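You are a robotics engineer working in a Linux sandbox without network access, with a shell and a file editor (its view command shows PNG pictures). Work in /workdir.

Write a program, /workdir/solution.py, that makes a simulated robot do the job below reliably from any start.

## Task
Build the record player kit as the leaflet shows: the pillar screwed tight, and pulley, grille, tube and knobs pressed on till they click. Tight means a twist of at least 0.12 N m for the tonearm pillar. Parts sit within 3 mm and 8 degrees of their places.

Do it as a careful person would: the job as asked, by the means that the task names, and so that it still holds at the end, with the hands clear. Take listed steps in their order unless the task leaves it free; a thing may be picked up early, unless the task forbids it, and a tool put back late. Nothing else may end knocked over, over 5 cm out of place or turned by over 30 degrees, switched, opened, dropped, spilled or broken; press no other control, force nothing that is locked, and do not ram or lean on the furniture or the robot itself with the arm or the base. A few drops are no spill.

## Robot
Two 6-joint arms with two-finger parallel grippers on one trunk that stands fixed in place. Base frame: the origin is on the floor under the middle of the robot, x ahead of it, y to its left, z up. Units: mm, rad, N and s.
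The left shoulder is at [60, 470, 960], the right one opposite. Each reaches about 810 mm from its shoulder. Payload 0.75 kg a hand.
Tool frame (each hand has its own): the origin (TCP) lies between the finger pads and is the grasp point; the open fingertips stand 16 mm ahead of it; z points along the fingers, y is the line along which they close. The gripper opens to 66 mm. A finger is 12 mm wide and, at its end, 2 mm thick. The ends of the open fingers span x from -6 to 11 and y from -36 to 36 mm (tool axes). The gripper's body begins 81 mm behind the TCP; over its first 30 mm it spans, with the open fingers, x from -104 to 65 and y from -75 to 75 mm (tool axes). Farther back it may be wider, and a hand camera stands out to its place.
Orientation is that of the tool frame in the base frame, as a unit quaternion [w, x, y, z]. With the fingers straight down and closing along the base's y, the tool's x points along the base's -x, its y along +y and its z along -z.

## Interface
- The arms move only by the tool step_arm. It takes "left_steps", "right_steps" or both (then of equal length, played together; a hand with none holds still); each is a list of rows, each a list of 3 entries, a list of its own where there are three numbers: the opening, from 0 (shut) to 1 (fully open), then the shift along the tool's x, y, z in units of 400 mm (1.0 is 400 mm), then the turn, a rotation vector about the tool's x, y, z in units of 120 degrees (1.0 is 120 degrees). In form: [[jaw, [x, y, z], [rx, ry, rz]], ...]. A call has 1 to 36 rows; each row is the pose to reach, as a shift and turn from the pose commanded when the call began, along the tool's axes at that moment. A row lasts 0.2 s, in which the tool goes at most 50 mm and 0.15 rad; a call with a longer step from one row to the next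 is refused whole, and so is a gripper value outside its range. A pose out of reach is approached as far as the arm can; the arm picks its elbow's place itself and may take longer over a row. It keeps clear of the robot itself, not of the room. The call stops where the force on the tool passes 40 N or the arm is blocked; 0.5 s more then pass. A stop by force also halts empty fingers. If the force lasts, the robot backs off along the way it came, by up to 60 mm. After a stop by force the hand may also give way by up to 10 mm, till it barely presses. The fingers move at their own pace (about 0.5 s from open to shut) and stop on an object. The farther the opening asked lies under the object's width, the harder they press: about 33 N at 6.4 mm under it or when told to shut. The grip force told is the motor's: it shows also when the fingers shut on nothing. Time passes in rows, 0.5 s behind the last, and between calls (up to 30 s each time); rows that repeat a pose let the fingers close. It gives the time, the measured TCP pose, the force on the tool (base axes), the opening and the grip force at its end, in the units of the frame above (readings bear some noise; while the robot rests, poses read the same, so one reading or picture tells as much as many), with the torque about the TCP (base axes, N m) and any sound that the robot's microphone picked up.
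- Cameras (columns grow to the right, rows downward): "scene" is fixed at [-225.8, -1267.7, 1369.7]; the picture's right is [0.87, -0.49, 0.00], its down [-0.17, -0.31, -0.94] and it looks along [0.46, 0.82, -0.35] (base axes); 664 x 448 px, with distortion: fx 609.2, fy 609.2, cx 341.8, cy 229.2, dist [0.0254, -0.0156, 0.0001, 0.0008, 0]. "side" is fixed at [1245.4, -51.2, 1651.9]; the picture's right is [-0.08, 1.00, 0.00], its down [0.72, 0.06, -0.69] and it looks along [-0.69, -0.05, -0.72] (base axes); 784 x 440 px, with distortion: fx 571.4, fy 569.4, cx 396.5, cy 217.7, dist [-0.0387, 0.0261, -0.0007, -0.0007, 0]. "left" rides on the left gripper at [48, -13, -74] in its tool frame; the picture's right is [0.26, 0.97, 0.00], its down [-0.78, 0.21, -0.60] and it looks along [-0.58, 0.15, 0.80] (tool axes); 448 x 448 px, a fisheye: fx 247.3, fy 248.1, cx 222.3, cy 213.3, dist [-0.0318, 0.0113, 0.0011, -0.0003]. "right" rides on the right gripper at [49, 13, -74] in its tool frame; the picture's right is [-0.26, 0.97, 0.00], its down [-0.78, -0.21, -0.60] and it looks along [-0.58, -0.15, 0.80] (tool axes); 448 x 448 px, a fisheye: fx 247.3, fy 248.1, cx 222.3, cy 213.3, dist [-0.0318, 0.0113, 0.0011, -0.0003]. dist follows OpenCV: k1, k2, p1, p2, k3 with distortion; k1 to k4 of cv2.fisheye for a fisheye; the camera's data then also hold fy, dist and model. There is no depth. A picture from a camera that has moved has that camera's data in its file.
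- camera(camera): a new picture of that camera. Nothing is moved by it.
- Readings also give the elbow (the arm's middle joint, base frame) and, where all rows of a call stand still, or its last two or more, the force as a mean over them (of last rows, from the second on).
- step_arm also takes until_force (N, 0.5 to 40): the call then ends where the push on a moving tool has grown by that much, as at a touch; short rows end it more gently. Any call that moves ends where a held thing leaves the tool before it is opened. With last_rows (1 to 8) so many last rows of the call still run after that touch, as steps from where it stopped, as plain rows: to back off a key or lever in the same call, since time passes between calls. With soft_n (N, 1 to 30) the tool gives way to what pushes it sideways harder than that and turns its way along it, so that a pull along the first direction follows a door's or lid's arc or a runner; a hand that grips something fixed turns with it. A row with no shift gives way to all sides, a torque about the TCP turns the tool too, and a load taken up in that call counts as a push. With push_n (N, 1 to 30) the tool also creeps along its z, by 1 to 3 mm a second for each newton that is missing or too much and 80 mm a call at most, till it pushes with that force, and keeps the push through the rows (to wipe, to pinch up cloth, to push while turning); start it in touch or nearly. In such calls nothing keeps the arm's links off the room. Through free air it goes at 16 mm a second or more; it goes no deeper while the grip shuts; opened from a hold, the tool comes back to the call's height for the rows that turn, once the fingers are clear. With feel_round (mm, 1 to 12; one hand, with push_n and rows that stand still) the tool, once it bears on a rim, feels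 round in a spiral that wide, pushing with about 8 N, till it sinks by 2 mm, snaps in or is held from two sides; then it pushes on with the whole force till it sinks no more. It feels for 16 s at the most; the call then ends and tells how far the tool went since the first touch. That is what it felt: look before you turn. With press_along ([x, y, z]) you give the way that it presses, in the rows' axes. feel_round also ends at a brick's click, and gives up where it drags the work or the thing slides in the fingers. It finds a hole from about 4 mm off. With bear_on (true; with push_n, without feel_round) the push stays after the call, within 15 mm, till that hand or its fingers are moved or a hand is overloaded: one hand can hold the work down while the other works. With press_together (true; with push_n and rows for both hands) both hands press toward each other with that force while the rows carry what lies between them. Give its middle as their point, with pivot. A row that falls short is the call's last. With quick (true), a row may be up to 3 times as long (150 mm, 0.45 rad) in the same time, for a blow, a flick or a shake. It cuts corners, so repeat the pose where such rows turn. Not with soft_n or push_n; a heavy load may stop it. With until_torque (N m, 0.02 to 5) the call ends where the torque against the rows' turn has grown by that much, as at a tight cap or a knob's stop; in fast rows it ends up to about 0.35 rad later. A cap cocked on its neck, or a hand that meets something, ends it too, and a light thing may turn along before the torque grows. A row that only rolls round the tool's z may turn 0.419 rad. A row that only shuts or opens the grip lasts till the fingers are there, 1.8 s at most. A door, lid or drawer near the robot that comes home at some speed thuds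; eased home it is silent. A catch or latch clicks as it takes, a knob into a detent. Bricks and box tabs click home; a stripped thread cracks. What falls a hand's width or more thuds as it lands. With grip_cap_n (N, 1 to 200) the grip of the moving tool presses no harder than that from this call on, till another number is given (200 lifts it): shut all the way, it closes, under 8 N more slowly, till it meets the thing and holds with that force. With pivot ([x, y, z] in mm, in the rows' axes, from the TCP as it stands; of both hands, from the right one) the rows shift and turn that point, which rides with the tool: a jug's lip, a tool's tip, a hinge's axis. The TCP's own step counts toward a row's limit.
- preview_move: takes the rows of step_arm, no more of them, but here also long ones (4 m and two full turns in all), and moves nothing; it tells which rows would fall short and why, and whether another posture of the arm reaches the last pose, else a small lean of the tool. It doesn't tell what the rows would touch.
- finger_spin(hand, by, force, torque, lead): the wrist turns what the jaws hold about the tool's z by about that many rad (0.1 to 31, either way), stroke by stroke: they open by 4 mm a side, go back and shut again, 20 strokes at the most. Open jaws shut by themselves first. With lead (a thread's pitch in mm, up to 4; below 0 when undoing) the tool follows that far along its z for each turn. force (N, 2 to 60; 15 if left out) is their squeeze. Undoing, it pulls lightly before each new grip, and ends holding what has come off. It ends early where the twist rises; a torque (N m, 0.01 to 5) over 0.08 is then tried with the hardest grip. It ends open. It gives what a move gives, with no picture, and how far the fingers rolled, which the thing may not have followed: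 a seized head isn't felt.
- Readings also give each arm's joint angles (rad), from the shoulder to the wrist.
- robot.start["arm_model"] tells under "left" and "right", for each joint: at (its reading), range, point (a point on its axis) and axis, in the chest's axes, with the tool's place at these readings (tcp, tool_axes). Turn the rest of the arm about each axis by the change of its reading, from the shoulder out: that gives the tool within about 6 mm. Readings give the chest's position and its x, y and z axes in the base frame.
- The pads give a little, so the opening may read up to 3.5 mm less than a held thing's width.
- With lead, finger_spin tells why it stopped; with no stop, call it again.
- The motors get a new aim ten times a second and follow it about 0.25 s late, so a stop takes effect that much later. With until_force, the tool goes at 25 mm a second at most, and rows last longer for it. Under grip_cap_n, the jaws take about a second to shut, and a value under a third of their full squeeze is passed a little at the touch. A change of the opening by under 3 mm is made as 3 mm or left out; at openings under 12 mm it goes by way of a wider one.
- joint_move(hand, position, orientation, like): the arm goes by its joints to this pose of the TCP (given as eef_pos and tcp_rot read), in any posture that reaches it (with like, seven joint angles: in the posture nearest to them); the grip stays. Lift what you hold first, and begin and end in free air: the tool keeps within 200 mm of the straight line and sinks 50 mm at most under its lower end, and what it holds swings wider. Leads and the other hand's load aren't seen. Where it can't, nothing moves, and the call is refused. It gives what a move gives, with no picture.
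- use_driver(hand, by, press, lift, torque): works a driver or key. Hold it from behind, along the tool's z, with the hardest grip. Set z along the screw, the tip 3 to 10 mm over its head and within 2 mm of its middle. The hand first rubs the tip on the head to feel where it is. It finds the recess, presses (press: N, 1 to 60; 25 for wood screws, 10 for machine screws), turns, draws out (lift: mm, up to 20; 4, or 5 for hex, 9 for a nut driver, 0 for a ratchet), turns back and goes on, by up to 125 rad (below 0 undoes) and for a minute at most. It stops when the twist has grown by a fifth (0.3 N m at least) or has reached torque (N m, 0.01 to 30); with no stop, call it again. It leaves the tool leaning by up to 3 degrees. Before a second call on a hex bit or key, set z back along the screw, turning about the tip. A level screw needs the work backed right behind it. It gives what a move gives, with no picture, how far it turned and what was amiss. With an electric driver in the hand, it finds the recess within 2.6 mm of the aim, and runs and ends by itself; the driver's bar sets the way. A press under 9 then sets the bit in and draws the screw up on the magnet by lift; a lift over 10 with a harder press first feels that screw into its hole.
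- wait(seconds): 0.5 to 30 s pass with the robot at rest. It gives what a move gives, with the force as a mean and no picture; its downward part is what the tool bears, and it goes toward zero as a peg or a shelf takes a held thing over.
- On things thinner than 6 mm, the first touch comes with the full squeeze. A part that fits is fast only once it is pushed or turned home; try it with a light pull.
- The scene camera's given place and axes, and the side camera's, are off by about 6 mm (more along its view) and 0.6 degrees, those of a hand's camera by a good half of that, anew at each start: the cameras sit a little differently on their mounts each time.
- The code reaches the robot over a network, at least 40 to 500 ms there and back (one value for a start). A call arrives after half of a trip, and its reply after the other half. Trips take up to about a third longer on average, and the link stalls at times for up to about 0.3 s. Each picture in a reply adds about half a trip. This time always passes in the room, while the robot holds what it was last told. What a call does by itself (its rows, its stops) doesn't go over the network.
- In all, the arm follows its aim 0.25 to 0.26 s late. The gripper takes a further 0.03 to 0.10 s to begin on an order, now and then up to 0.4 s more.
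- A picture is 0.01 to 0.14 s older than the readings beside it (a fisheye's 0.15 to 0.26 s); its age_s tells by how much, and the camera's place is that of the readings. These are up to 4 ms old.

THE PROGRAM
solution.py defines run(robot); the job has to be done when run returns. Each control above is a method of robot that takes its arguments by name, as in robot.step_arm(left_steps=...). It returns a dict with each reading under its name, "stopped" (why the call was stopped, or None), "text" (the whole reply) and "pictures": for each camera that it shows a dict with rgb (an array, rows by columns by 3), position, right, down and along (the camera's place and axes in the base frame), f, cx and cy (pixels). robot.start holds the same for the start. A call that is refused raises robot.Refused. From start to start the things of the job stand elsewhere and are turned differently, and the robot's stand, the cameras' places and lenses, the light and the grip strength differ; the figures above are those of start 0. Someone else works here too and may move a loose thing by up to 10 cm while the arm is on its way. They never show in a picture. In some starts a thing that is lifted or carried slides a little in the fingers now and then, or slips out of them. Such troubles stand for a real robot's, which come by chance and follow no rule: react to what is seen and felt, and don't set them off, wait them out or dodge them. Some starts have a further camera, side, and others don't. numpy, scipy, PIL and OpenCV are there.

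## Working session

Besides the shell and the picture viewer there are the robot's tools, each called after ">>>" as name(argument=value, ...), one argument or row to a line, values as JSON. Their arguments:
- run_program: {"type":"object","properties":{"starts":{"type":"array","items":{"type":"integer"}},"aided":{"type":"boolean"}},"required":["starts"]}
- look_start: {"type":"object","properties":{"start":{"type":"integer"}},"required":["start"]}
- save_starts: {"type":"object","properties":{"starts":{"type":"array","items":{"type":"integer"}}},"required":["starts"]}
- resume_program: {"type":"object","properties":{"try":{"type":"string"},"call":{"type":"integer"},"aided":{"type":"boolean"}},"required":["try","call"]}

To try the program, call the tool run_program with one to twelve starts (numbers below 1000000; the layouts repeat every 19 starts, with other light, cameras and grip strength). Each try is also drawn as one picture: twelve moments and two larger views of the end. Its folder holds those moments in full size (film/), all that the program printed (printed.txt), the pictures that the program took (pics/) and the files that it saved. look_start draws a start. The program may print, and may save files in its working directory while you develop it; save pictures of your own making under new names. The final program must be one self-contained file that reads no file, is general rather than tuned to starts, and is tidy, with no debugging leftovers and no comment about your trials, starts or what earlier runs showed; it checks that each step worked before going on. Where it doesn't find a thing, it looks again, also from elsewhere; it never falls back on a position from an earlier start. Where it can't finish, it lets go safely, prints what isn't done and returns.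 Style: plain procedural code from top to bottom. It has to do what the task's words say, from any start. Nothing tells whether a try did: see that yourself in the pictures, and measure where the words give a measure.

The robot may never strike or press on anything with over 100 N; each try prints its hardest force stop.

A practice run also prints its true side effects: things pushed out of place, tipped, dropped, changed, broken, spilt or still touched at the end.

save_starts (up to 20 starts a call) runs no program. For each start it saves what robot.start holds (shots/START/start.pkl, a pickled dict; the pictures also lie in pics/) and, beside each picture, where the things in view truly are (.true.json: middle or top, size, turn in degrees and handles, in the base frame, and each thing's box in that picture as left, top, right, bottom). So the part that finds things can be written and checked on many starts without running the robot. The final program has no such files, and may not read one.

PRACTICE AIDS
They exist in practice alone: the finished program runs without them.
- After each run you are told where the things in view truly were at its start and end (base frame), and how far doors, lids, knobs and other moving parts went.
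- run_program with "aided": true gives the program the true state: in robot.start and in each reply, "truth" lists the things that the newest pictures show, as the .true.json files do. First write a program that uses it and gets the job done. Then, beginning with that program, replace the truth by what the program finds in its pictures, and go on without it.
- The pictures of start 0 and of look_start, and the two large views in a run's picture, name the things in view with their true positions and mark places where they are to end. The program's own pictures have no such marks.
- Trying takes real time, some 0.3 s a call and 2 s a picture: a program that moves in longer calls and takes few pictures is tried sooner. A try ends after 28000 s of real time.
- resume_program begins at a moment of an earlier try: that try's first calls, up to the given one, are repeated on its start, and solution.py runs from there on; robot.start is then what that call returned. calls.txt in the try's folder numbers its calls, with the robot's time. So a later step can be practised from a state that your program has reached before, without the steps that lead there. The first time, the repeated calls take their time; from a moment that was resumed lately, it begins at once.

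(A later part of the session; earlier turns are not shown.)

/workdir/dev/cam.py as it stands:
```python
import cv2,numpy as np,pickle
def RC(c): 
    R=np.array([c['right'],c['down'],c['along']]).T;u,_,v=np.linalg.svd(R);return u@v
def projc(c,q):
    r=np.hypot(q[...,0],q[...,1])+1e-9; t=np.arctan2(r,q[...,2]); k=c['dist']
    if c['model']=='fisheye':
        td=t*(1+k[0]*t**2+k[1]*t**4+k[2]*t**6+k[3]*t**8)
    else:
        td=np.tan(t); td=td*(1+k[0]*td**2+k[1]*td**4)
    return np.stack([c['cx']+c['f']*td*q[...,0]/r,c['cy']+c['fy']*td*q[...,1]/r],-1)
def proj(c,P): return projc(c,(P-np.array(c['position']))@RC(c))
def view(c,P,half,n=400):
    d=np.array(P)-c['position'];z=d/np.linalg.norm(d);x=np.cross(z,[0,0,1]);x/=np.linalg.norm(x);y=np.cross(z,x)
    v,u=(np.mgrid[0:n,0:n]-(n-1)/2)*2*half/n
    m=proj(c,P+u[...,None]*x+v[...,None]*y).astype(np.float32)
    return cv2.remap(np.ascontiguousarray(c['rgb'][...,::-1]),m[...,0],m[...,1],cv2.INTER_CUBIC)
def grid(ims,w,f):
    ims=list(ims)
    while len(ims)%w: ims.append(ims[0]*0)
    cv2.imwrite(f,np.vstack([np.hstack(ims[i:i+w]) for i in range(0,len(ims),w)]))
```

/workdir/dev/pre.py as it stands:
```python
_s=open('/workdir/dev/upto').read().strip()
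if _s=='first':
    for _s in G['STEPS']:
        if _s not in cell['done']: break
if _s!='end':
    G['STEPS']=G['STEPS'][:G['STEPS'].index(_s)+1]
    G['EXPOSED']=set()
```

```bash
cd /workdir && cat src/70_handling.py
```

```text
# ---------------------------------------------------------------- keeping track of the work

def assembly(cell, without=None):
    """The shape of the plinth with the parts on it."""
    return join(SHAPES["plinth"], *[moved(shape_of(name), place) for name, place in cell["fitted"].items() if name != without])


def forget(cell, name):
    """Drop what is known of a part and of those that sit on it."""
    if name in cell["poses"]:
        cell["last seen"][name] = middle(name, cell["poses"].pop(name))
    cell["fitted"].pop(name, None)
    cell["done"].discard(name)
    for other in [other for other in cell["fitted"] if KIT[other]["parent"] == name]:
        forget(cell, other)


def set_plinth(cell, pose):
    """Note where the plinth stands. Moved far, it is drawn near again, unless it bears the loose tonearm."""
    plinth = on_table(*pose[:2, 3], heading(pose[:3, 0]))
    if length((plinth - cell["poses"]["plinth"])[:3, 3]) > 30 and "tonearm" not in cell["fitted"]:
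        cell["done"].discard("plinth")
    cell["poses"].update({name: plinth @ place for name, place in cell["fitted"].items()}, plinth=plinth)


def held_solids(arm):
    return placed(shape_of(arm["held"])["solids"], arm["tool"] @ arm["held pose"]) if arm["held"] else NO_SOLIDS


def track_plinth(cell, view):
    """The pose in which a view shows the plinth, which may have been moved, or None if it doesn't show it."""
    shape, blockers = assembly(cell), np.concatenate([held_solids(cell[view["hand"]]), SHAPES["robot"]["solids"]])
    best, seen = LIKELY, None
    for guess in plinth_guesses(cell, view):
        pose = refine([view], shape, guess, stiffness([0.004, 0.004, 0.05], [10, 10, 2]), blockers, (14, 8, 5, 3, 2, 1.5))[0]
        score = agreement([view], shape, pose, blockers)
        if score > best:
            best, seen = 1.15 * score, pose
        if score > SURE:
            break
    if seen is not None:
        set_plinth(cell, seen)
    return seen


def locate_plinth(cell, hand):
    """Look for the plinth from one side after another."""
    for _ in range(4):
        side = level(cell["dice"].uniform(0, 2 * np.pi, 1)) + 2 * UP
        for view in look_over(cell, hand, ring_round(cell["poses"]["plinth"][:3, 3], 150), 1, side):
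            if track_plinth(cell, view) is not None:
                return
    raise Setback("the plinth doesn't show")


def approach(cell, hand, tool):
    """Go to a place above a tool pose on the plinth and look. Gives that pose as this hand must take it."""
    arm, hold = cell[hand], inverse(cell["poses"]["plinth"]) @ tool
    arm["jaw"] = JAW_OPEN
    travel(cell, hand, joints_for(arm, offset(tool, STANDOFF * UP)))
    plinth = track_plinth(cell, look(cell, hand))
    if plinth is None or length((plinth @ hold - tool)[:3, 3]) > 15:
        raise Setback("the plinth is not where it was")
    return plinth @ hold


# ---------------------------------------------------------------- sliding the plinth

PLINTH_DRAG = 11.0


def slide_plinth(cell, stands):
    """Draw the plinth through these poses by a web beside one of its empty holes."""
    hand, hold, width, stands = plan_slide(cell, stands)
    arm, poses = cell[hand], cell["poses"]
    tool = approach(cell, hand, poses["plinth"] @ hold)
    grasp(cell, hand, tool, "plinth", width, WEB_SPAN)
    hold = inverse(poses["plinth"]) @ arm["tool"]
    for start, end in zip(stands, stands[1:]):
        push = PLINTH_DRAG * unit(end[:3, 3] - start[:3, 3]) + 2 * UP
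        if length(push - arm["push"]) > 2:
            set_push(cell, hand, push)
        if arm["width"] < width - 8 or not glide(cell, hand, end @ hold, 15):
            break
        set_plinth(cell, arm["tool"] @ inverse(hold))
    set_push(cell, hand, 0 * UP)
    set_jaw(cell, hand, arm["width"] + SPARE + 4)
    back_off(cell, hand, 70)
    locate_plinth(cell, hand)


# ---------------------------------------------------------------- handling parts

CLOSE_UP = (12, 8, 5, 3, 2)    # how far from their expected places the edges of a near part are sought, in pixels
CHAMFER = 0.6                  # how far off the outline of a near part may seem for the light on its chamfers


def set_jaw(cell, hand, opening):
    cell[hand]["jaw"] = opening
    hold_still(cell, hand, 2)


def set_push(cell, hand, push):
    """Let the tool push with this force from where it is."""
    arm = cell[hand]
    arm["push"], arm["way"] = push, np.zeros(6)
    return play(cell, hand, np.linspace(arm["aim"], arm["joints"] + sag(arm, arm["joints"]), 3)[1:])


def grasp(cell, hand, tool, name, width, span, run_up=24):
    """Bring the tool to a pose along its fingers, and shut them on a thing that is from width to span wide."""
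    arm = cell[hand]
    arm["jaw"] = span + SPARE
    glide(cell, hand, tool @ shift(0, 0, -run_up), afresh=True)
    steer(cell, hand, tool, PINCH, tool[:3, 2], 5, 4.5)
    set_jaw(cell, hand, 0)
    if not width - 4.5 < arm["width"] < span + 5.5:
        let_go(cell, hand)
        raise Setback(f"the fingers missed the {name}")


def back_off(cell, hand, distance):
    arm = cell[hand]
    glide(cell, hand, arm["tool"] @ shift(0, 0, -distance), 15)
    if np.isinf(arm["drift"]):
        jump(cell, hand, arm["joints"])


def pick_up(cell, name, plan):
    """Look closely at a part and take it as planned."""
    hand, shape, expected = plan["hand"], shape_of(name), cell["poses"][name]
    arm = cell[hand]
    if np.isinf(plan["cost"]):
        (forget if name in cell["fitted"] else rake)(cell, name)
        raise Setback(f"the {name} couldn't be taken as it lay")
    arm["jaw"] = JAW_OPEN
    travel(cell, hand, joints_for(arm, plan["tool"] @ shift(0, 0, -STANDOFF)))
    view = look(cell, hand)
    others = near(obstacles(cell, (name, *TRAYS)), middle(name, expected), 120)
    seen = refine([view], shape, expected, gliding(name, expected, 0.008, 1.5), others, CLOSE_UP, CHAMFER)[0]
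    threaded = name == "counterweight" and name in cell["fitted"] and seat_error(cell, name)[0] < 6
    forget(cell, name)
    if agreement([view], shape, seen, others) < EXPECTED / (1 + min(cell["searches"][name], 2)):
        raise Setback(f"the {name} is not where it was")
    hull = transform(inverse(plan["hold"]), shape["hull"]) - FINGERTIP
    run_up = min(12 - hull[np.abs(hull[:, 0]) < 20, 2].min(initial=-12), STANDOFF - 5)
    grasp(cell, hand, seen @ inverse(expected) @ plan["tool"], name, plan["width"], plan["span"], run_up)
    arm["held"], arm["held pose"], arm["grip"] = name, inverse(plan["hold"]), plan["width"]
    cell["searches"][name] = cell["pressed"][name] = 0
    if threaded:
        glide(cell, hand, offset(arm["tool"], 32 * seat_of(cell, name)[:3, 2]), 6)
    glide(cell, hand, offset(arm["tool"], (35 + radius_of(name) / 2) * UP), 12, afresh=True)
    if name == "platter":    # it swings square to the fingers
        sight_held(cell, look(cell, hand), np.inf)


def rake(cell, name):
    """Draw a part toward a free place, with the shut fingers hooked over it as far as they reach."""
    pose, nail = cell["poses"][name], np.array([8.5, 0, FINGERTIP[2]])
    centre, hull = middle(name, pose), transform(pose, shape_of(name)["hull"])
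    hand = nearest_hand(cell, centre)
    arm, way = cell[hand], (free_place(cell, (hand,), name) - centre) * [1, 1, 0]
    bearing, height = heading(centre - arm["shoulder"][:3, 3]), hull[:, 2].max() - centre[2]
    forget(cell, name)
    behind, leans = np.reshape(np.meshgrid(np.arange(0, ((centre - hull) @ unit(way)).max() + 7, 1.5), np.arange(0, 1.1, 0.02)), (2, -1))
    tools = tool_pose(centre + (height - 3) * UP - np.outer(behind, unit(way)), bearing, leans) @ shift(*-nail)
    good = within_limits(joints_for(arm, tools) + [0, 0, 0, 0, 0.12, 0]) & (clearance(obstacles(cell), tools, hand_points(0), 3) > 0)
    if not good.any() or length(way) < 60:
        return
    best = np.where(good, behind - 10 * leans, -np.inf).argmax()
    arm["jaw"] = cell["searches"][name] = 0
    travel(cell, hand, joints_for(arm, offset(tools[best], STANDOFF * UP)))
    glide(cell, hand, offset(tools[best], 15 * UP), afresh=True)
    steer(cell, hand, offset(tools[best], -height * UP), nail, -UP, 3, 3)
    glide(cell, hand, tool_pose(transform(arm["tool"], nail) + 50 * unit(way), bearing, 0.8 * leans[best]) @ shift(*-nail), 5)
    glide(cell, hand, offset(arm["tool"], STANDOFF * UP), afresh=True)


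def let_go(cell, hand):
    arm = cell[hand]
    arm["held"], arm["jaw"] = None, arm["width"] + SPARE + 1
    hold_still(cell, hand, 2)
    back_off(cell, hand, STANDOFF)


def sight_held(cell, view, leeway=0.2):
    """Correct where the held part lies in the hand, in which it may have slipped. Its distance hardly shows,
    and the tilt of a short part shows only from its side. The plan for the part holds as long as it hasn't
    turned by more than some leeway."""
    arm = cell[view["hand"]]
    shape, pose = shape_of(arm["held"]), arm["held pose"]
    pinch, sight = shift(*-PINCH) @ pose, unit(PINCH - arm["mount"][:3, 3])
    lever = np.kron(np.eye(2), pinch[:3, :3])
    lever[3:, :3] = np.cross(pinch[:3, 3], pinch[:3, :3].T).T
    broadside = length(np.cross(sight, pose[:3, 2]))
    swing = 0.01 + 0.1 * broadside ** 4 + 0.03 * (radius_of(arm["held"]) > 28)
    trust = lever.T @ stiffness([0.004, swing, 0.004], [1.5, 0.4, 1.5]) @ lever
    slips = [HERE, *turn("y", [-0.5, -0.22, 0.22, 0.5]), *shift([-5, 5, 0, 0], 0, [0, 0, -5, 5])]
    fits = [refine([view], shape, view["tool"] @ shift(*PINCH) @ slip @ pinch, trust, NO_SOLIDS, CLOSE_UP, CHAMFER)[0] for slip in slips]
    scores = [agreement([view], shape, fit) + 0.12 * (slip is HERE) + 0.15 * (slip[2, 2] == 1) for fit, slip in zip(fits, slips)]
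    seen = inverse(view["tool"]) @ fits[np.argmax(scores)]
    slid = transform(seen @ inverse(pose), PINCH) - PINCH
    deeper, credible = slid @ sight, 1 + 2 * length(np.cross(slid, sight))
    arm["held pose"] = offset(seen, (np.clip(deeper, -credible, credible) - deeper) * sight)
    if length(to_twist(inverse(pose) @ arm["held pose"])[:3]) > leeway:
        raise Setback(f"the {arm['held']} has turned in the fingers")


def put_down(cell, hand, pose):
    """Lay the held part on the table."""
    arm = cell[hand]
    name = arm["held"]
    travel(cell, hand, joints_for(arm, offset(pose @ inverse(arm["held pose"]), 40 * UP)))
    sight_held(cell, look(cell, hand))
    tool = pose @ inverse(arm["held pose"])
    glide(cell, hand, offset(tool, 20 * UP), 14, afresh=True)
    steer(cell, hand, offset(tool, -4 * UP), PINCH, -UP, 3.5, 2.5)
    let_go(cell, hand)
    cell["poses"][name] = pose
    if not at_rest(name, pose):
        forget(cell, name)


def put_aside(cell, hand, place):
    """Lay the held part at a place on the table, at rest if its hold allows that. It has to be looked for then."""
    arm = cell[hand]
    name, arm["grip"] = arm["held"], arm["width"]
    resting = (staging_poses(name, place)[:, None] @ spins_of(name)).reshape(-1, 4, 4)
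    as_held = set_down(name, turn("z", spaced(-np.pi, np.pi, 0.3)) @ arm["tool"] @ arm["held pose"], place, TABLE)
    poses = np.vstack([as_held, resting])
    costs = awkwardness(cell, hand, offset(poses @ inverse(arm["held pose"]), 3 * UP), np.array([arm["grip"]]), ())
    costs[:len(as_held)] += 3
    put_down(cell, hand, poses[costs.argmin()])
    forget(cell, name)


def peek(cell, hand, tool, spot):
    """Look at a spot on the plinth past the fingers and the held part, from as near to a tool pose as may be,
    and from elsewhere if the plinth doesn't show. Gives the view and the plinth's pose in it."""
    arm, tried = cell[hand], []
    trial = dict(arm["open view"], joints=arm["joints"], width=arm["width"])
    place_view(arm, trial)
    held = held_solids(arm)
    tools = offset(tool, (np.arange(0, 250, 12)[:, None, None] * level(np.arange(16) * np.pi / 8)).reshape(-1, 3))
    for station in [*tools[within_limits(joints_for(arm, tools)) & (clearance(obstacles(cell), tools, carried_points(arm), 12) > 10)], tool]:
        points = transform(trial["tool"] @ inverse(station), ring_round(spot, 14))
        in_view = sample(trial["free"], project(trial, points)).all() and not hidden(held, trial["pose"][:3, 3], points).any()
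        if (in_view or station is tool) and len(tried) < 3 and all(length((station - other)[:3, 3]) > 70 for other in tried):
            tried.append(station)
            travel(cell, hand, joints_for(arm, station))
            view = look(cell, hand)
            plinth = track_plinth(cell, view)
            if plinth is not None:
                return view, plinth
    raise Setback("the plinth doesn't show")


# ---------------------------------------------------------------- fitting parts

SWINGING = {"tonearm", "counterweight", "cartridge"}
SNUG = 0.17     # N m as read: a little more than the wrist's own friction
TIGHT = 0.26    # that friction and the twist that is asked for


def lead_in(cell, hand, goal, axis):
    """Edge the held part toward its goal, and feel round for the way in where it bears on a rim. Tells whether it went in."""
    arm, kit = cell[hand], KIT[cell[hand]["held"]]
    depth, point, tool = kit["depth"], arm["held pose"][:3, 3], goal @ inverse(arm["held pose"])
    short = depth - 5.5 + steer(cell, hand, offset(tool, (5.5 - depth) * axis), point, axis, 1.8, 2.5)
    sunk = 0.0
    if short > depth - 4.8:
        if short > depth + 7 or axis[2] > -0.5:    # the hand has met something, or the loose tonearm would follow
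            return False
        hold_still(cell, hand, 2, push_n=4, feel_round=4, press_along=(axis @ arm["read"][:3, :3]).tolist())
        jump(cell, hand, arm["joints"])
        miss = goal[:3, 3] - transform(arm["tool"], point)
        sunk = short - miss @ axis
        if short - sunk > depth - (4 if sunk < 2 else 1.5) or length(np.cross(miss, axis)) > 8:
            return False
    beyond = 0 if kit["parent"] == "tonearm" else 3
    short = steer(cell, hand, offset(arm["tool"], (short - sunk + beyond) * axis), point, axis, 3.5, 5) - beyond
    return axis[2] < -0.5 or short < 6


def pressing_costs(cell, hand, name, opening, beside=0.0):
    """Tool poses that set the fingertips on top of a part, at its middle or beside it, and their costs.
    Close to its trunk the robot doesn't press hard."""
    body = placed(shape_of(name)["solids"], cell["poses"][name])[-1 if name == "tube" else 0]
    spot = body["frame"][:3, 3] + body["frame"][:3, 2] * np.sign(body["frame"][2, 2]) * body["half"][2] + beside
    bearings, leans, spins = np.reshape(np.meshgrid(spaced(0, 2 * np.pi, 0.3), np.arange(0, 0.9, 0.12), np.arange(4) * np.pi / 2), (3, -1))
    tools = tool_pose(spot, bearings, leans, spins) @ shift(*-FINGERTIP)
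    return tools, (awkwardness(cell, hand, tools, np.array([opening]), (name,)) + joints_for(cell[hand], tools)[:, 1] + 3 * leans ** 2
                   + opening * np.abs(tools[:, 2, 1]) / 2 + 3 * np.abs(tools[:, :2, 0] @ body["frame"][:2, 2])
                   - clearance(SHAPES["robot"]["solids"], offset(tools, -25 * UP), hand_points(opening), 30) / 12
                   + (crossing_cost(cell, hand) if name == "cartridge" else 0))


def touch(cell, hand, tool, opening):
    """Lower the fingertips onto a part on the plinth."""
    tool = approach(cell, hand, tool)
    set_jaw(cell, hand, opening)
    glide(cell, hand, offset(tool, 15 * UP), afresh=True)
    steer(cell, hand, offset(tool, -10 * UP), FINGERTIP, -UP, 3.5, 4)


def hold_down(cell, hand, tool):
    """Let the other hand bear on the tonearm's hub, so that this one can press at a tool pose without tipping the tonearm."""
    helper = OTHER[hand]
    tools, costs = pressing_costs(cell, helper, "tonearm", 0)
    busy = np.concatenate([placed(SHAPES["hand"]["solids"], offset(tool, rise * UP)) for rise in (0, 50)])
    touch(cell, helper, tools[(costs + (50 - clearance(busy, tools, hand_points(JAW_OPEN), 50)) ** 2 / 300).argmin()], 0)
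    set_push(cell, helper, -20 * UP)
    cell["poses"]["hand"], cell[helper]["parked"] = cell[helper]["tool"], True


def ease_off(cell):
    """Lift each hand that presses on something."""
    cell["poses"].pop("hand", None)
    for hand in sorted(HANDS, key=lambda hand: cell[hand]["parked"]):
        arm = cell[hand]
        if arm["push"].any():
            set_push(cell, hand, 0 * UP)
            if np.isinf(arm["drift"]):
                jump(cell, hand, arm["joints"])
            set_jaw(cell, hand, 1.5 * arm["width"])
            glide(cell, hand, offset(arm["tool"], STANDOFF * UP), 15)
            arm["parked"] = False


def press(cell, name):
    """Press with the fingertips on a part that stands in its seat, harder and harder till it clicks or the force
    is at its limit. A bush that stays cocked is pressed at one side after another."""
    tries = cell["pressed"][name]
    beside = 8 * level(2.1 * tries) * (name == "bush" and 2 < tries < 6)
    opening = 0 if KIT[name]["click"] or beside.any() else min(1.1 * shape_of(name)["solids"]["half"][0, 0], 24)
    hands = [hand for hand in HANDS if not cell[hand]["push"].any()]
    tools, costs = map(np.array, zip(*[pressing_costs(cell, hand, name, opening, beside) for hand in hands]))
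    side, best = np.unravel_index(costs.argmin(), costs.shape)
    hand, arm, tool = hands[side], cell[hands[side]], tools[side, best]
    if name == "cartridge" and len(hands) == 2:
        hold_down(cell, hand, tool)
    cell["at work"], lowest = name, transform(tool, FINGERTIP)[2] - seat_error(cell, name)[1] - 6
    if name == "tube":    # its top is round, so it is pushed by its sides
        tool, lowest = approach(cell, hand, offset(tool, -24 * UP)), lowest - 32
        grasp(cell, hand, tool, name, 20, 20, 34)
    else:
        touch(cell, hand, tool, opening)
    force, start = 8, transform(arm["tool"], FINGERTIP)
    for _ in range(14 if KIT[name]["click"] or name == "bush" else 7):
        force += 4 * (arm["load"] < 31)
        going, tip = set_push(cell, hand, -force * UP), transform(arm["tool"], FINGERTIP)
        if not going or cell["fast"][name] or tip[2] < lowest or length((tip - start)[:2]) > 9:
            break
    cell["failed"].append(tool)
    ease_off(cell)


def nudge(cell, name, way):
    """Take a part where it sits on the tonearm, and shift it a little way."""
    plan = plan_pick(cell, name)
    hand = plan["hand"]
    if np.isinf(plan["cost"]) or plan["span"] > plan["width"]:
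        raise Setback(f"the {name} is out of reach")
    tool = approach(cell, hand, plan["tool"])
    grasp(cell, hand, tool, name, plan["width"], plan["span"])
    steer(cell, hand, offset(cell[hand]["tool"], way + dot((tool - cell[hand]["tool"])[:3, 3], unit(way)) * unit(way)), PINCH, unit(way), 2, 5)
    let_go(cell, hand)


def roll(cell, hand, angle):
    """Turn the tool about its fingers. Gives the twist that it then meets."""
    arm = cell[hand]
    play(cell, hand, np.linspace(arm["aim"], arm["aim"] + angle * np.eye(6)[5], int(abs(angle) / 0.4) + 2)[1:])
    return arm["twist"]


def screw_tight(cell, name):
    """Take a part that stands in its threaded hole from straight above, and turn it stroke by stroke till it
    has resisted twice. A stroke slows down where the twist rises, and ends before slipping fingers can wander."""
    grip, width = KIT[name]["grips"][0]
    tool = tool_pose((seat_of(cell, name) @ grip)[:3, 3] + 3 * UP)
    hand = nearest_hand(cell, tool[:3, 3])
    arm, resisted = cell[hand], 0
    tool = approach(cell, hand, tool @ turn("z", -2.6 - joints_for(arm, tool)[5]))
    for _ in range(7):
        grasp(cell, hand, tool, name, width, width, 34)
        start, twists = transform(arm["tool"], PINCH * UP), [0]
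        while resisted < 2 and arm["joints"][5] < 2.1 and len(twists) < 20 and length(transform(arm["tool"], PINCH * UP) - start) < 4:
            twists.append(roll(cell, hand, 0.06 if max(twists[-3:]) > SNUG else 0.4))
            resisted += twists[-1] > TIGHT
        if resisted >= 2:
            break
        set_jaw(cell, hand, width + 2 * SPARE)
        roll(cell, hand, -2.8 - arm["joints"][5])
    cell["fast"][name] = resisted >= 2
    let_go(cell, hand)


def set_fitted(cell, name, place):
    """Note a part's pose on the plinth. What sits on the tonearm swings with it."""
    for other in cell["fitted"]:
        if KIT[other]["parent"] == name == "tonearm":
            cell["fitted"][other] = place @ inverse(cell["fitted"][name]) @ cell["fitted"][other]
    cell["fitted"][name] = place
    set_plinth(cell, cell["poses"]["plinth"])


def sight_seat(cell, view, plinth):
    """Where a view shows the held part's seat, given where it shows the plinth. The tonearm swings, so it is fitted anew."""
    arm = cell[view["hand"]]
    kit = KIT[arm["held"]]
    parent = plinth @ cell["fitted"].get(kit["parent"], HERE)
    if kit["parent"] == "tonearm":
        parent = refine([view], SHAPES["tonearm"], parent, stiffness([0.002, 0.01, 0.04], [1, 1, 0.2]), held_solids(arm), CLOSE_UP)[0]
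        set_fitted(cell, "tonearm", inverse(plinth) @ parent)
    return parent @ kit["seat"]


def put_in(cell, hand, pose):
    """Lead the held part into its seat, trying round it if need be, and let go."""
    arm = cell[hand]
    name = cell["at work"] = arm["held"]
    cell["fast"][name] = False
    kit, seat = KIT[name], seat_of(cell, name)
    spin = inverse(seat) @ pose
    far, close = shift(0, 0, kit["depth"] + np.array([28, 11])) @ spin
    view, plinth = peek(cell, hand, seat @ far @ inverse(arm["held pose"]), seat[:3, 3])
    if length((seat_of(cell, name) - seat)[:3, 3]) > 15:
        raise Setback("the plinth is not where it was")
    sight_held(cell, view)
    if name in KNOBS and not cell["failed"] and bore_shown([view], view["tool"] @ flipped(name, arm["held pose"]), NO_SOLIDS) > 0.05:
        raise Setback(f"the {name} is upside down")
    seat = sight_seat(cell, view, plinth)
    travel(cell, hand, joints_for(arm, seat @ far @ inverse(arm["held pose"])))
    for attempt in range({"tonearm": 2, "counterweight": 1, "cartridge": 2}.get(name, 4)):
        glide(cell, hand, seat @ close @ inverse(arm["held pose"]), 14, afresh=True)
        view = look(cell, hand)
        sight_held(cell, view)
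        plinth = refine([view], assembly(cell), plinth, stiffness(0.002, 0.6), held_solids(arm))[0]
        seat = sight_seat(cell, view, plinth)
        if lead_in(cell, hand, seat @ shift(*1.2 * np.sqrt(attempt) * level(2.4 * attempt)) @ spin, -seat[:3, 2]):
            let_go(cell, hand)
            set_plinth(cell, plinth)
            set_fitted(cell, name, inverse(plinth) @ seat @ turn("z", heading(spin[:3, 0])))
            return
        glide(cell, hand, seat @ far @ inverse(arm["held pose"]), 14, afresh=True)
    raise Setback(f"the {name} doesn't go in")


def inspect(cell, name):
    """Look at a part on the plinth from several sides and note its pose, or forget it if the part isn't there."""
    shape, poses, views = shape_of(name), cell["poses"], []
    centre = middle(name, poses[name])
    for view in look_over(cell, active_hand(cell, centre), ring_round(centre, radius_of(name)), 3, ring_round(UP, 1)):
        plinth = track_plinth(cell, view)
        if plinth is not None:
            views.append(dict(view, pose=inverse(plinth) @ view["pose"]))
    if not views:
        raise Setback("the plinth is not where it was")
    others, outward = assembly(cell, name)["solids"], (inverse(poses["plinth"]) @ seat_of(cell, name))[:3, 2]
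    place = offset(cell["fitted"][name], -seat_error(cell, name)[1] * outward)
    guesses = [offset(place, proud * outward) for proud in np.arange(0, KIT[name]["depth"] + 3, 4)]
    if name == "tonearm":    # it may be tipped on its rest, or swung away
        guesses += list(place @ shift(0, -90, 0) @ turn("x", [0.05, 0.1, 0.15]) @ shift(0, 90, 0))
        guesses.append(max(place @ turn("z", spaced(0, 2 * np.pi, 0.02)), key=lambda swung: agreement(views, shape, swung, others)))
    fits = [refine(views, shape, guess, stiffness(0.04, 2), others, slack=0.3)[0] for guess in guesses]
    scores = [agreement(views, shape, fit, others) for fit in fits]
    set_fitted(cell, name, fits[np.argmax(scores)])
    cell["unchecked"].discard(name)
    if max(scores) < (FAINT if name == "pillar" else EXPECTED):    # the pillar mirrors the plinth
        forget(cell, name)


def swing_error(cell):
    """The way by which the tonearm, with its play in the rest, has swung the cartridge off its place."""
    return (middle("cartridge", cell["fitted"]["cartridge"])[0] - REST_SLOT[0, 3]) * cell["poses"]["plinth"][:3, 0]


def seat_error(cell, name):
    """How far a part lies beside its seat and stands out of it, and how much it leans."""
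    pose = inverse(seat_of(cell, name)) @ cell["poses"][name]
    miss = middle(name, pose) - middle(name, HERE)
    return length(miss[:2]), miss[2], np.arccos(min(abs(pose[2, 2]) if KIT[name]["reversible"] else pose[2, 2], 1))
```

```bash
cd /workdir && cat dev/hooks.py dev/tail_a.py build.sh dev/lg.sh; cat dev/t36.py
```

```text
import pickle,numpy as np,time,os,glob,json
np.set_printoptions(precision=1,suppress=True,linewidth=220)
def print(*a):
    open('log.txt','a').write(' '.join(map(str,a))+'\n')
def pv(v):
    m=float(v['rgb'].max());return dict(v,rgb=(v['rgb']*(255/m)+.5).astype(np.uint8),scale=m/255)
def pack(cell,views=True):
    c={k:v for k,v in cell.items() if k not in('robot',)};c['reply']={'clock':cell['reply'].get('clock')}
    c['views']=[v.get('file') or pv(v) for v in cell['views']] if views else []
    for h in('left','right'):
        c[h]=dict(c[h])
        if 'open view' in c[h]: c[h]['open view']={k:v for k,v in c[h]['open view'].items() if k!='rgb'}
    return c
def unpack_view(v):
    if isinstance(v,str): v=dict(pickle.load(open(v,'rb'))['view'],file=v)
    v['rgb']=v['rgb'].astype(np.float32)*np.float32(v['scale']);return v
def load(f):
    c=pickle.load(open(f,'rb'));c['views']=[unpack_view(v) for v in c['views']];return c
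IDX='/workdir/dev/index.txt'
def key(c): return [*c['left']['read'][:3,3],*c['right']['read'][:3,3]]
S={'n':0,'truth':{},'t0':time.time()}
def checkpoint(cell,label):
    f=os.path.abspath('ck%d.pkl'%S['arm_n']);pickle.dump(pack(cell),open(f,'wb'))
    open(IDX,'a').write(json.dumps([f,S['arm_n'],key(cell)])+'\n');print('== %s: call %d, clock %.0f, cpu %.0f, real %.0f'%(label,S['arm_n'],cell['reply']['clock'],time.process_time(),time.time()-S['t0']))
def resume(robot,G):
    st=robot.start
    if st['clock']<1: return None
    k=np.r_[st['left_eef_pos'],st['right_eef_pos']];I=[json.loads(l) for l in open(IDX)];I=[i for i in I if os.path.exists(i[0])][::-1]
    f,n,kk=min(I,key=lambda i:round(np.abs(k-i[2]).sum(),1));print('resume',f,n,np.abs(k-kk).max().round(1));S['n']=S['arm_n']=n
    cell=load(f);cell['robot']=robot;cell.setdefault('fitted',{});cell.setdefault('at work',None);cell.setdefault('failed',[]);cell.setdefault('amiss',{});cell.setdefault('fast',{n:True for n in cell['fitted']})
    if '/dev/cell' in f: cell['poses']=pickle.load(open(f.replace('/cell','/found'),'rb'))
    for h in('left','right'): cell[h].setdefault('drift',9)
    for v in cell['views']: G['place_view'](cell[v['hand']],v)
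    G['note_readings'](cell,st);return cell
def wrap(robot,G):
    for m in('step_arm','joint_move','camera','finger_spin','wait','preview_move','use_driver'):
        def mk(m,f):
            def g(**k):
                S['n']+=1;D=S.get('drop');fake=False
                if D and m=='step_arm' and D[0]+'_steps' in k and len(k[D[0]+'_steps'])>3 and k[D[0]+'_steps'][0][0]==0:
                    rows=k[D[0]+'_steps']
                    if D[1]<len(rows):
                        rows=(rows+[rows[-1]]*3)[:D[1]+3];k[D[0]+'_steps']=[[min(1,(D[2]+9)/66) if i>=D[1] else 0,*w[1:]] for i,w in enumerate(rows)];fake=True;S['drop']=None
                    else: D[1]-=len(rows)
                r=f(**k)
                if fake:
                    S['n']+=1;r=f(**{D[0]+'_steps':[[0,[0,0,0],[0,0,0]]]*2});r['stopped']='INJECTED: the held thing left the tool'
                if m not in('camera','preview_move'): S['arm_n']=S['n']
                if m=='camera': S['truth']={**S['truth'],**{t['name']:t for t in r.get('truth',[])}}
                extra={a:b for a,b in r.items() if a not in('text','clock','pictures','truth') and not a.startswith(('left','right','chest','stops so')) and b}
                if extra or m=='finger_spin' or 'push_n' in k: print('  #%d'%S['n'],' | '.join(l for l in r['text'].split('\n') if not l.startswith(('left','right','chest','clock','stops so'))).replace('; the commanded pose is now the measured one','').replace('it sank and bears again, or is held from two sides','SANK').replace('tool went since the first touch','went').replace('stopped in row','row'))
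                return r
            return g
        setattr(robot,m,mk(m,getattr(robot,m)))
    look=G['look']
    def look2(cell,hand):
        v=look(cell,hand);f=os.path.abspath('v%d.pkl'%S['n']);c=pack(cell,False);c.pop('sightings');c.pop('truth',0)
        pickle.dump({'view':pv(v),'cell':c,'truth':S['truth']},open(f,'wb'));v['file']=f;return v
    G['look']=look2
def spy(G,name,fmt):
    f=G[name]
    def g(*a,**k):
        r=f(*a,**k);s=fmt(r,*a,**k)
        if s: print('  #%d %s %s'%(S['n'],name,s))
        return r
    G[name]=g
TN={'speaker':'small speaker','tonearm':'tonearm','motor':'small motor','tube':'amplifier tube'}
def truth_of(T,n):
    r=[t for t in T if (t['name']==TN[n] if n in TN else n.split()[0] in t['name'])];return r[-1] if r and 'knob' not in n else None
def true_miss(G,n):
    T=list(S['truth'].values());t,p=truth_of(T,n),truth_of(T,'plinth')
    if t and p: return 'TRUE %s tilt %s'%(G['transform'](G['inverse'](G['on_table'](*p['centre'][:2],np.radians(p['yaw']))),np.array(t['centre'])),t.get('tilt'))
def true_off(G,c,n):
    T=list(S['truth'].values());t,p=truth_of(T,n),truth_of(T,'plinth')
    if n not in c['poses']: return 'NOT FOUND true %s'%(t and [t['centre'],t.get('tilt')])
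    m=G['middle'](n,c['poses'][n]);tilt=np.degrees(np.arccos(c['poses'][n][2,2].clip(-1,1)))
    return 'at %s t%.0f'%(m.round(),tilt)+(' true off %s t%s'%((t['centre']-m).round(),t.get('tilt')) if t else '')
def spies(G):
    G['print']=print
    tw=lambda p:G['to_twist'](p)*[57.3,57.3,57.3,1,1,1];tr=G['transform'];inv=G['inverse']
    ag=G['agreement'];A=[]
    def ag2(*a,**k):
        r=ag(*a,**k);A.append(r);del A[:-12];return r
    G['agreement']=ag2
    spy(G,'grasp',lambda r,c,h,g,*a:'seen %.2f miss %s width %s'%(A[-1] if A else 0,tr(inv(g)@c[h]['tool'],G['PINCH'])-G['PINCH'],c[h]['width']))
    spy(G,'plan_pick',lambda r,c,n:'%s %s w%d/%d pitch %.0f lean %.0f cost %.1f %s'%(n,r['hand'],r['width'],r['span'],np.degrees(np.arccos(-r['hold'][2,2].clip(-1,1))),np.degrees(np.arccos(-r['tool'][2,2].clip(-1,1))),r['cost'],true_off(G,c,n)))
    spy(G,'plan_put',lambda r,c,h,s:'%s lean %.0f'%('seat' if r[1] else 'stop %s'%r[0][:2,3].round(),np.degrees(np.arccos(-(r[0]@inv(c[h]['held pose']))[2,2].clip(-1,1)))))
    spy(G,'plan_slide',lambda r,c,s:'%s %s -> %s (goal %s)'%(r[0]+' web %s lean %.0f'%(r[1][:2,3].round(),np.degrees(np.arccos(-r[1][2,2].clip(-1,1)))),r[3][0,:2,3],r[3][-1,:2,3],s[-1,:2,3]))
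    spy(G,'locate_plinth',lambda r,c,h:'%s yaw %.1f'%(c['poses']['plinth'][:2,3],np.degrees(G['heading'](c['poses']['plinth'][:3,0]))))
    spy(G,'candidates',lambda r,c,n,v:'%s %s'%(n,[round(float(x[0]),2) for x in r[:3]]) if not r or r[0][0]<.3 else '');spy(G,'rake',lambda r,c,n:n)
    spy(G,'examine',lambda r,c,n,*a:'%s %.2f'%(n,r[0])+(' ends %.2f %.2f'%tuple(A[-2:]) if n in('hub','pillar') else ''))
    spy(G,'spot',lambda r,c,n,v,l:n+' '+true_off(G,c,n))
    spy(G,'put_aside',lambda r,*a:'ok')
    spy(G,'inspect',lambda r,c,n:'%s %.2f at %s err %s %s'%(n,max(A[-len(np.arange(0,G['KIT'][n]['depth']+3,4)):]),G['middle'](n,c['fitted'][n]),np.array(G['seat_error'](c,n))*[1,1,57.3],true_miss(G,n)) if n in c['fitted'] else '%s NOT SEEN %s'%(n,true_miss(G,n)))
    spy(G,'track_plinth',lambda r,*a:'NONE' if r is None else '')
    f=G['sight_held']
    def sh(c,v,*k,**kk):
        a=c[v['hand']];p=a["held pose"];f(c,v,*k,**kk);print('  #%d held %.2f moved %s w %s tilt %.0f/%s'%(S['n'],ag([v],G['shape_of'](a['held']),v['tool']@a['held pose']),tw(G['shift'](*-G['PINCH'])@a['held pose']@inv(p)@G['shift'](*G['PINCH']))[[1,3,5]],a['width'],np.degrees(np.arccos(min(1,(a['tool']@a['held pose'])[2,2]))),(truth_of(S['truth'].values(),a['held']) or {}).get('tilt')))
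    G['sight_held']=sh
    li=G['lead_in'];st=G['steer'];eo=G['ease_off']
    def li2(c,h,goal,axis):
        S['goal']=goal;S['k']=0
        try: return li(c,h,goal,axis)
        finally: S['goal']=None
    def st2(c,h,goal,point,axis,*a):
        r=st(c,h,goal,point,axis,*a)
        if S.get('goal') is not None:
            print(('entry','left')[S['k']],tr(c[h]['tool'],point)-S['goal'][:3,3]+(1-S['k'])*G['KIT'][c[h]['held']]['depth']*axis,c['reply'][h+'_ft_force']);S['k']=1
        return r
    def eo2(c):
        for h in('left','right'):
            if c[h]['push'].any() and not c[h]['parked']: print('pressed',-c[h]['push'][2],h[0],tr(inv(c['poses'].get(c['at work'],np.eye(4)))@c[h]['tool'],G['FINGERTIP']),c['reply'][h+'_ft_force'])
        eo(c)
    G['lead_in'],G['steer'],G['ease_off']=li2,st2,eo2
    spy(G,'screw_tight',lambda r,c,n:'tight %s'%c['fast'][n]);spy(G,'nudge',lambda r,c,n,w:'%s %s'%(n,w))
    eh=G['empty_hands']
    def eh2(c):
        eh(c)
        if S.get('ck')!=S['arm_n'] and not c['views']: S['ck']=S['arm_n'];checkpoint(c,next((s for s in G['STEPS'] if s not in c['done']),'end'))
        if open('/workdir/dev/until').read().strip() in c['done'] or os.path.exists('STOP') or os.path.exists('/workdir/dev/STOP'): G['PATIENCE']=0;raise G['Setback']('dev stop')
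    G['empty_hands']=eh2
    gr=G['grasp'];rng=np.random.default_rng()
    def gr2(c,h,tool,name,*a):
        gr(c,h,tool,name,*a)
        if name not in c['poses'] and rng.random()<float(open('/workdir/dev/pdrop').read())/(1+S.get(name,0)): S['drop']=[h,int(rng.integers(2,17)),c[h]['width']];S[name]=S.get(name,0)+2
    G['grasp']=gr2
    ch=G['check_hold']
    def ch2(c,h):
        try: ch(c,h)
        except G['Setback']:
            print('  #%d HOLD w %s grip %s force %s at %s stopped %s'%(S['n'],c[h]['width'],c[h]['grip'],c['reply'][h+'_grip_force'],c[h]['tool'][:3,3],c['reply']['stopped']));raise
    G['check_hold']=ch2
    pl=G['play']
    def play(c,h,aims,**k):
        a=c[h];a0,j0=a['aim'],a['joints'];r=pl(c,h,aims,**k)
        open('trace.txt','a').write('#%d %s n%d daim %s dq %s lead %s F %s w %s\n'%(S['n'],h[0],len(aims),(a['aim']-a0)*1e3,(a['joints']-j0)*1e3,(a['aim']-a['joints']-G['sag'](a,a['joints']))*1e3,c['reply'][h+'_ft_force'],a['width']))
        R=c['reply'];open('raw.txt','a').write(json.dumps([S['n'],h,a['held'],list(a['aim']),list(a['joints']),R[h+'_joint angles'],R[h+'_ft_force'],R[h+'_torque'],list(a['push'])])+'\n')
        return r
    G['play']=play


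def run(robot, real=run):
    import sys,traceback;sys.path.insert(0,'/workdir/dev');import hooks
    G=globals();hooks.wrap(robot,G);cell=hooks.resume(robot,G);hooks.spies(G);G['PATIENCE']=24
    try:
        if cell is None: return real(robot)
        exec(open('/workdir/dev/pre.py').read())
        build(cell)
    except Exception:
        print('CRASH',traceback.format_exc())
#!/bin/bash
# usage: build.sh [dev tail files]
cd /workdir; cat src/*.py "$@" > solution.py; cat src/*.py > dev/sol.py; python3 -m py_compile solution.py
python3 dev/lint.py
#!/bin/bash
# lg.sh run_start [from [to]] : compact log
f=/workdir/runs/${1/_/_start}/log.txt
awk -v a=${2:-0} -v b=${3:-99999} '{if(match($0,/^  #[0-9]+/))n=substr($0,4,RLENGTH-3)+0; if(n>=a&&n<=b)print}' $f | grep -v "^==" | grep -v "spot.*true off \[ *-\?[0-9]\. *-\?[0-9]\. *-\?[0-9]\.\]\|spot knob . at" | cut -c1-170 | sed 's/^ *//; s/  */ /g; s/\[ /[/g; s/ | row 2 ([a-z]* hand)//; s/\. / /g; s/\.\]/]/g; s/plan_//; s/reach_in //; s/true off/off/' | awk '/ (pick|inspect|slide|candidates|locate_plinth) |^Setback/{printf "\n"} {printf "%s; ",$0} END{print ""}'
from dv import *
import hooks,re,sol
for run in ('050_start11417','052_start13304'):
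 d='../runs/'+run;L=open(d+'/log.txt').read()
 for name in ('cartridge','speaker'):
  n=re.search(r'== %s: call (\d+)'%name,L)[1]
  for place in ([246,-326,750.],[400,-480,750.],[700,-450,750]):
    c=hooks.load(f'{d}/ck{n}.pkl');c['failed']=[];c['fitted'].pop(name,None)
    c['poses'][name]=set_down(name,(turn('z',.5)@turn('y',np.pi))[None],np.array(place),TABLE)[0]
    t=time.time();r=plan_pick(c,name);a=c[r['hand']]
    if np.isinf(r['cost']): print(name,place,'inf');continue
    a['held'],a['held pose'],a['grip']=name,inverse(r['hold']),r['width']
    p,f=plan_put(c,r['hand'],r['stops'])
    print(run,name,place,r['hand'],r['width'],r['cost'].round(1),'lean %.0f'%np.degrees(np.arccos(-r['tool'][2,2])),'-> tilt %.0f'%np.degrees(np.arccos(p[2,2])),'lean %.0f'%np.degrees(np.arccos(-(p@r['hold'])[2,2])),p[:3,3].round(),'%.1fs'%(time.time()-t))
```

```bash
cd /workdir && echo 0 > dev/pdrop; for r in 050_11417 055_17117 052_13313 055_17113; do echo "=== $r"; dev/lg.sh $r | grep -i "cartridge" | cut -c1-700; done; cat dev/t35.py; cat dev/dv.py
```

```text
=== 050_11417
#1172 pick cartridge right w24/43 pitch 22 lean 52 cost 8.8 at [718 -315 750] t74 off [-3 5 0] t73; 
Setback: the fingers missed the cartridge; #1188 track_plinth NONE; 
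#1222 pick cartridge right w24/43 pitch 105 lean 31 cost 7.4 at [725 -321 748] t74 off [-3 5 -0] t74; #1235 grasp seen 0.46 miss [0.3 0 -0.1] width 27.6; 
Setback: the cartridge is not held as it should be; #1240 held 0.03 moved [0.1 -0 -0.3] w 27.4 tilt 74/80; #1250 put_aside ok; #1252 track_plinth NONE; 
#1285 pick cartridge right w24/24 pitch 82 lean 7 cost 4.9 at [277 -310 748] t75 off [-4 3 -0] t74; #1295 grasp seen 0.44 miss [0.1 0.6 0.1] width 23.0; #1296 put stop [281 -314] lean 9; #1300 held 0.50 moved [3.1 -0.2 0.2] w 23.0 tilt 71/73; 
#1330 pick cartridge right w24/24 pitch 45 lean 29 cost 2.1 at [280 -312 748] t74 off [-5 3 -0] t74; #1340 grasp seen 0.48 miss [-0.4 -1.2 0.2] width 23.0; #1341 put seat lean 45; #1359 held 0.41 moved [0.1 0 0.3] w 23.0 tilt 0/1; #1363 held 0.43 moved [0.1 -0 0.3] w 23.0 tilt 1/0; entry [0.2 0.5 -2.4] [-1.4, -1.1, 6.0]; #1372 the right went: [0.3, -3.0, -4.6]; felt [0.2 -2.5 -6.6] [-0.7, -1.8, 1.1]; left [0 -0.1 4.4] [-2.9, -2.6, 7.1]; pressed 36 [-0.4 -4.2 0.3] [2.7, 4.3, 27.8]; 
#1431 inspect cartridge 0.49 at [60 -74.4 52.7] err [0.9 0.7 3.6] TRUE [59.1 -75.2 54 ] tilt 4; 
#1817 inspect cartridge 0.60 at [59.3 -74.4 52.5] err [0.6 0.9 4.5] TRUE [58.1 -75.1 54 ] tilt 4; 
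#1928 inspect cartridge 0.59 at [59.1 -74.5 52.7] err [0.6 1 3.8] TRUE [58.1 -75.1 54 ] tilt 4; 
#2078 inspect cartridge 0.58 at [58.8 -74.6 52.4] err [0.6 1.1 4.2] TRUE [58.1 -75.1 54 ] tilt 4; 
=== 055_17117
#1222 pick cartridge right w24/43 pitch 22 lean 52 cost 9.0 at [718 -315 750] t74 off [-3 5 0] t73; 
Setback: the fingers missed the cartridge; 
#1269 candidates cartridge []; #1269 spot cartridge NOT FOUND true [[834.0, -445.0, 749.0], 90]; 
#1319 candidates cartridge []; #1319 spot cartridge NOT FOUND true [[834.0, -445.0, 749.0], 90]; 
#1400 candidates cartridge []; #1400 spot cartridge NOT FOUND true [[834.0, -445.0, 749.0], 90]; 
#1478 candidates cartridge []; #1478 spot cartridge NOT FOUND true [[834.0, -445.0, 749.0], 90]; 
#1557 candidates cartridge []; #1557 spot cartridge NOT FOUND true [[834.0, -445.0, 749.0], 90]; 
#1634 candidates cartridge []; #1634 spot cartridge NOT FOUND true [[834.0, -445.0, 749.0], 90]; 
#1711 candidates cartridge []; #1711 spot cartridge NOT FOUND true [[834.0, -445.0, 749.0], 90]; 
#1791 candidates cartridge []; #1791 spot cartridge NOT FOUND true [[834.0, -445.0, 749.0], 90]; 
#1869 candidates cartridge []; #1869 spot cartridge NOT FOUND true [[834.0, -445.0, 749.0], 90]; 
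#1948 candidates cartridge []; #1948 spot cartridge NOT FOUND true [[834.0, -445.0, 749.0], 90]; 
#2026 candidates cartridge []; #2026 spot cartridge NOT FOUND true [[834.0, -445.0, 749.0], 90]; 
#2104 candidates cartridge []; #2104 spot cartridge NOT FOUND true [[834.0, -445.0, 749.0], 90]; 
#2182 candidates cartridge []; #2182 spot cartridge NOT FOUND true [[834.0, -445.0, 749.0], 90]; 
#2259 candidates cartridge []; #2259 spot cartridge NOT FOUND true [[834.0, -445.0, 749.0], 90]; 
#2337 candidates cartridge []; #2337 spot cartridge NOT FOUND true [[834.0, -445.0, 749.0], 90]; 
#2416 candidates cartridge []; #2416 spot cartridge NOT FOUND true [[834.0, -445.0, 749.0], 90]; 
#2493 candidates cartridge []; #2493 spot cartridge NOT FOUND true [[834.0, -445.0, 749.0], 90]; 
#2572 candidates cartridge []; #2572 spot cartridge NOT FOUND true [[834.0, -445.0, 749.0], 90]; 
#2651 candidates cartridge []; #2651 spot cartridge NOT FOUND true [[834.0, -445.0, 749.0], 90]; 
#2731 candidates cartridge []; #2731 spot cartridge NOT FOUND true [[834.0, -445.0, 749.0], 90]; 
#2809 candidates cartridge []; #2809 spot cartridge NOT FOUND true [[834.0, -445.0, 749.0], 90]; 
#2889 candidates cartridge []; #2889 spot cartridge NOT FOUND true [[834.0, -445.0, 749.0], 90]; Not done: cartridge, tube, speaker, grille, knob 1, knob 2; 
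=== 052_13313
#1007 pick cartridge right w24/30 pitch 120 lean 45 cost 12.6 at [744 -314 748] t75 off [-4 -4 -0] t74; #1019 grasp seen 0.31 miss [-0.2 0 0.3] width 24.5; #1020 put stop [295 -294] lean 46; #1024 held 0.16 moved [0.2 0 0.4] w 24.5 tilt 74/73; 
#1053 pick cartridge right w24/24 pitch 52 lean 22 cost 2.3 at [296 -296 748] t74 off [-6 -1 -0] t74; #1064 grasp seen 0.47 miss [0.6 1 -0.3] width 22.9; #1065 put seat lean 52; #1082 held 0.39 moved [0.6 -0.7 -0.2] w 22.9 tilt 0/1; #1086 held 0.42 moved [0.6 -0.1 -0.2] w 22.9 tilt 0/1; entry [0.1 0.2 -0.6] [-1.4, -1.5, 6.6]; #1094 the right went: [0.5, -4.7, -4.6]; left [1.1 -1.3 5.4] [-2.8, -1.9, 7.1]; pressed 36.0 r [0.7 -0 9.9] [-0.8, 1.5, 32.4]; 
#1157 inspect cartridge 0.51 at [55.5 -74.3 52.5] err [0.5 -0.1 1.4] TRUE [55.3 -75 53 ] tilt 0; 
#1583 inspect cartridge 0.60 at [55.9 -74.3 52.2] err [0.6 -0.2 1.1] TRUE [55.3 -75 53 ] tilt 0; 
=== 055_17113
#1695 pick cartridge right w24/30 pitch 128 lean 52 cost 17.0 at [744 -315 748] t75 off [-4 -3 -0] t74; #1707 grasp seen 0.30 miss [-0.3 1.4 0.8] width 24.6; #1708 put stop [521 -6] lean 54; #1712 held 0.29 moved [-0 -0.3 0 ] w 24.6 tilt 74/73; 
#1743 pick cartridge right w24/24 pitch 97 lean 23 cost 5.5 at [520 -8 748] t74 off [-3 -3 -0] t74; #1759 grasp seen 0.49 miss [-0.5 -0.4 1.4] width 22.9; #1760 put stop [297 -314] lean 23; #1765 held 0.44 moved [3.9 -0.5 1.2] w 22.9 tilt 70/71; 
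#1793 pick cartridge right w24/24 pitch 45 lean 29 cost 2.1 at [296 -312 748] t74 off [-4 -2 -0] t74; #1804 grasp seen 0.40 miss [0.5 -1.1 1.1] width 22.9; #1805 put seat lean 45; #1823 held 0.36 moved [-0 -1.1 -0.2] w 22.9 tilt 0/1; #1827 held 0.40 moved [0.1 -0.1 0.2] w 22.9 tilt 0/1; entry [0.2 1.1 -4.6] [0.0, -0.7, 7.5]; #1837 the right went: [0.6, -4.7, -5.6]; left [0.2 -0.7 0.7] [-1.9, -2.0, 8.4]; pressed 36.0 r [2.6 -0.2 11.4] [2.1, 3.8, 29.2]; 
#1902 inspect cartridge 0.45 at [57.2 -73.9 51.7] err [0.6 1.5 1.8] TRUE [57.5 -74.1 53 ] tilt 1; 
#2591 inspect cartridge 0.54 at [56.5 -73.9 52 ] err [0.3 0.5 1.1] TRUE [56.5 -74 53 ] tilt 1; 
from dv import *
import hooks,re,sol
np.set_printoptions(precision=2)
d='../runs/050_start11417';L=open(d+'/log.txt').read()
name='rest'
n=re.search(r'== %s: call (\d+)'%name,L)[1]
c=hooks.load(f'{d}/ck{n}.pkl');c['failed']=[];c['fitted'].pop(name,None);c['poses'].pop(name,None)
holds,widths,poor=holds_of(name)
place=free_place(c,('right',),name);print(place)
for yaw in np.arange(0,6.28,.3):
    p=c['poses'][name]=set_down(name,(turn('z',yaw)@turn('y',np.pi/2)@turn('z',np.pi/2))[None],place,TABLE)[0]
    g=grasp_costs(c,'right',name,p,holds,widths)[1]
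    print(yaw.round(1),np.isfinite(g).sum(),g.min().round(1),plan_pick(c,name)['cost'].round(1))
import sys,pickle,time,glob
sys.path.insert(0,'/workdir/dev')
from sol import *
import sol
from cam import grid
np.set_printoptions(precision=2,suppress=True,linewidth=200)
def bgr(v): return np.clip(v['rgb'][...,::-1]*300,0,255).astype(np.uint8)
def draw(v,items,scale=1.5,mask=True):
    im=bgr(v)
    if mask: im[cv2.morphologyEx(v['free'],cv2.MORPH_GRADIENT,np.ones((2,2)))>0]=(255,0,255)
    im=cv2.resize(im,None,fx=scale,fy=scale,interpolation=cv2.INTER_CUBIC)
    for shape,pose in items:
        e,c,px,_=in_sight(v,shape,'edges',pose,NO_SOLIDS)
        for p,k in zip((px+.5)*scale-.5,c): cv2.circle(im,(int(p[0]*8),int(p[1]*8)),6,(0,0,255) if k else (0,200,0),-1,cv2.LINE_AA,3)
    return im
def crop(v,shape,pose,n=240,text='',half=None,dots=True):
    H=transform(pose,shape['hull']);P=(H.max(0)+H.min(0))/2;half=half or length(H-P).max()+6
    eye=v['pose'][:3,3];z=unit(P-eye);x=unit(np.cross(v['pose'][:3,1],z));y=np.cross(z,x)
    b,a=(np.mgrid[0:n,0:n]-(n-1)/2)*2*half/n
    m=project(v,P+a[...,None]*x+b[...,None]*y);im=cv2.remap(bgr(v),m,None,cv2.INTER_CUBIC)
    if dots:
        e,c,px,_=in_sight(v,shape,'edges',pose,NO_SOLIDS);q=transform(pose,e['point'])-eye
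        uv=np.c_[q@x,q@y]/(q@z)[:,None]*length(P-eye)*n/2/half+(n-1)/2
        for p,k in zip(uv,c): cv2.circle(im,(int(p[0]*8),int(p[1]*8)),7,(255,0,255) if k else (0,200,0),-1,cv2.LINE_AA,3)
    cv2.putText(im,text,(2,11),0,.4,(0,0,0),3);cv2.putText(im,text,(2,11),0,.4,(255,255,255),1)
    return im
```

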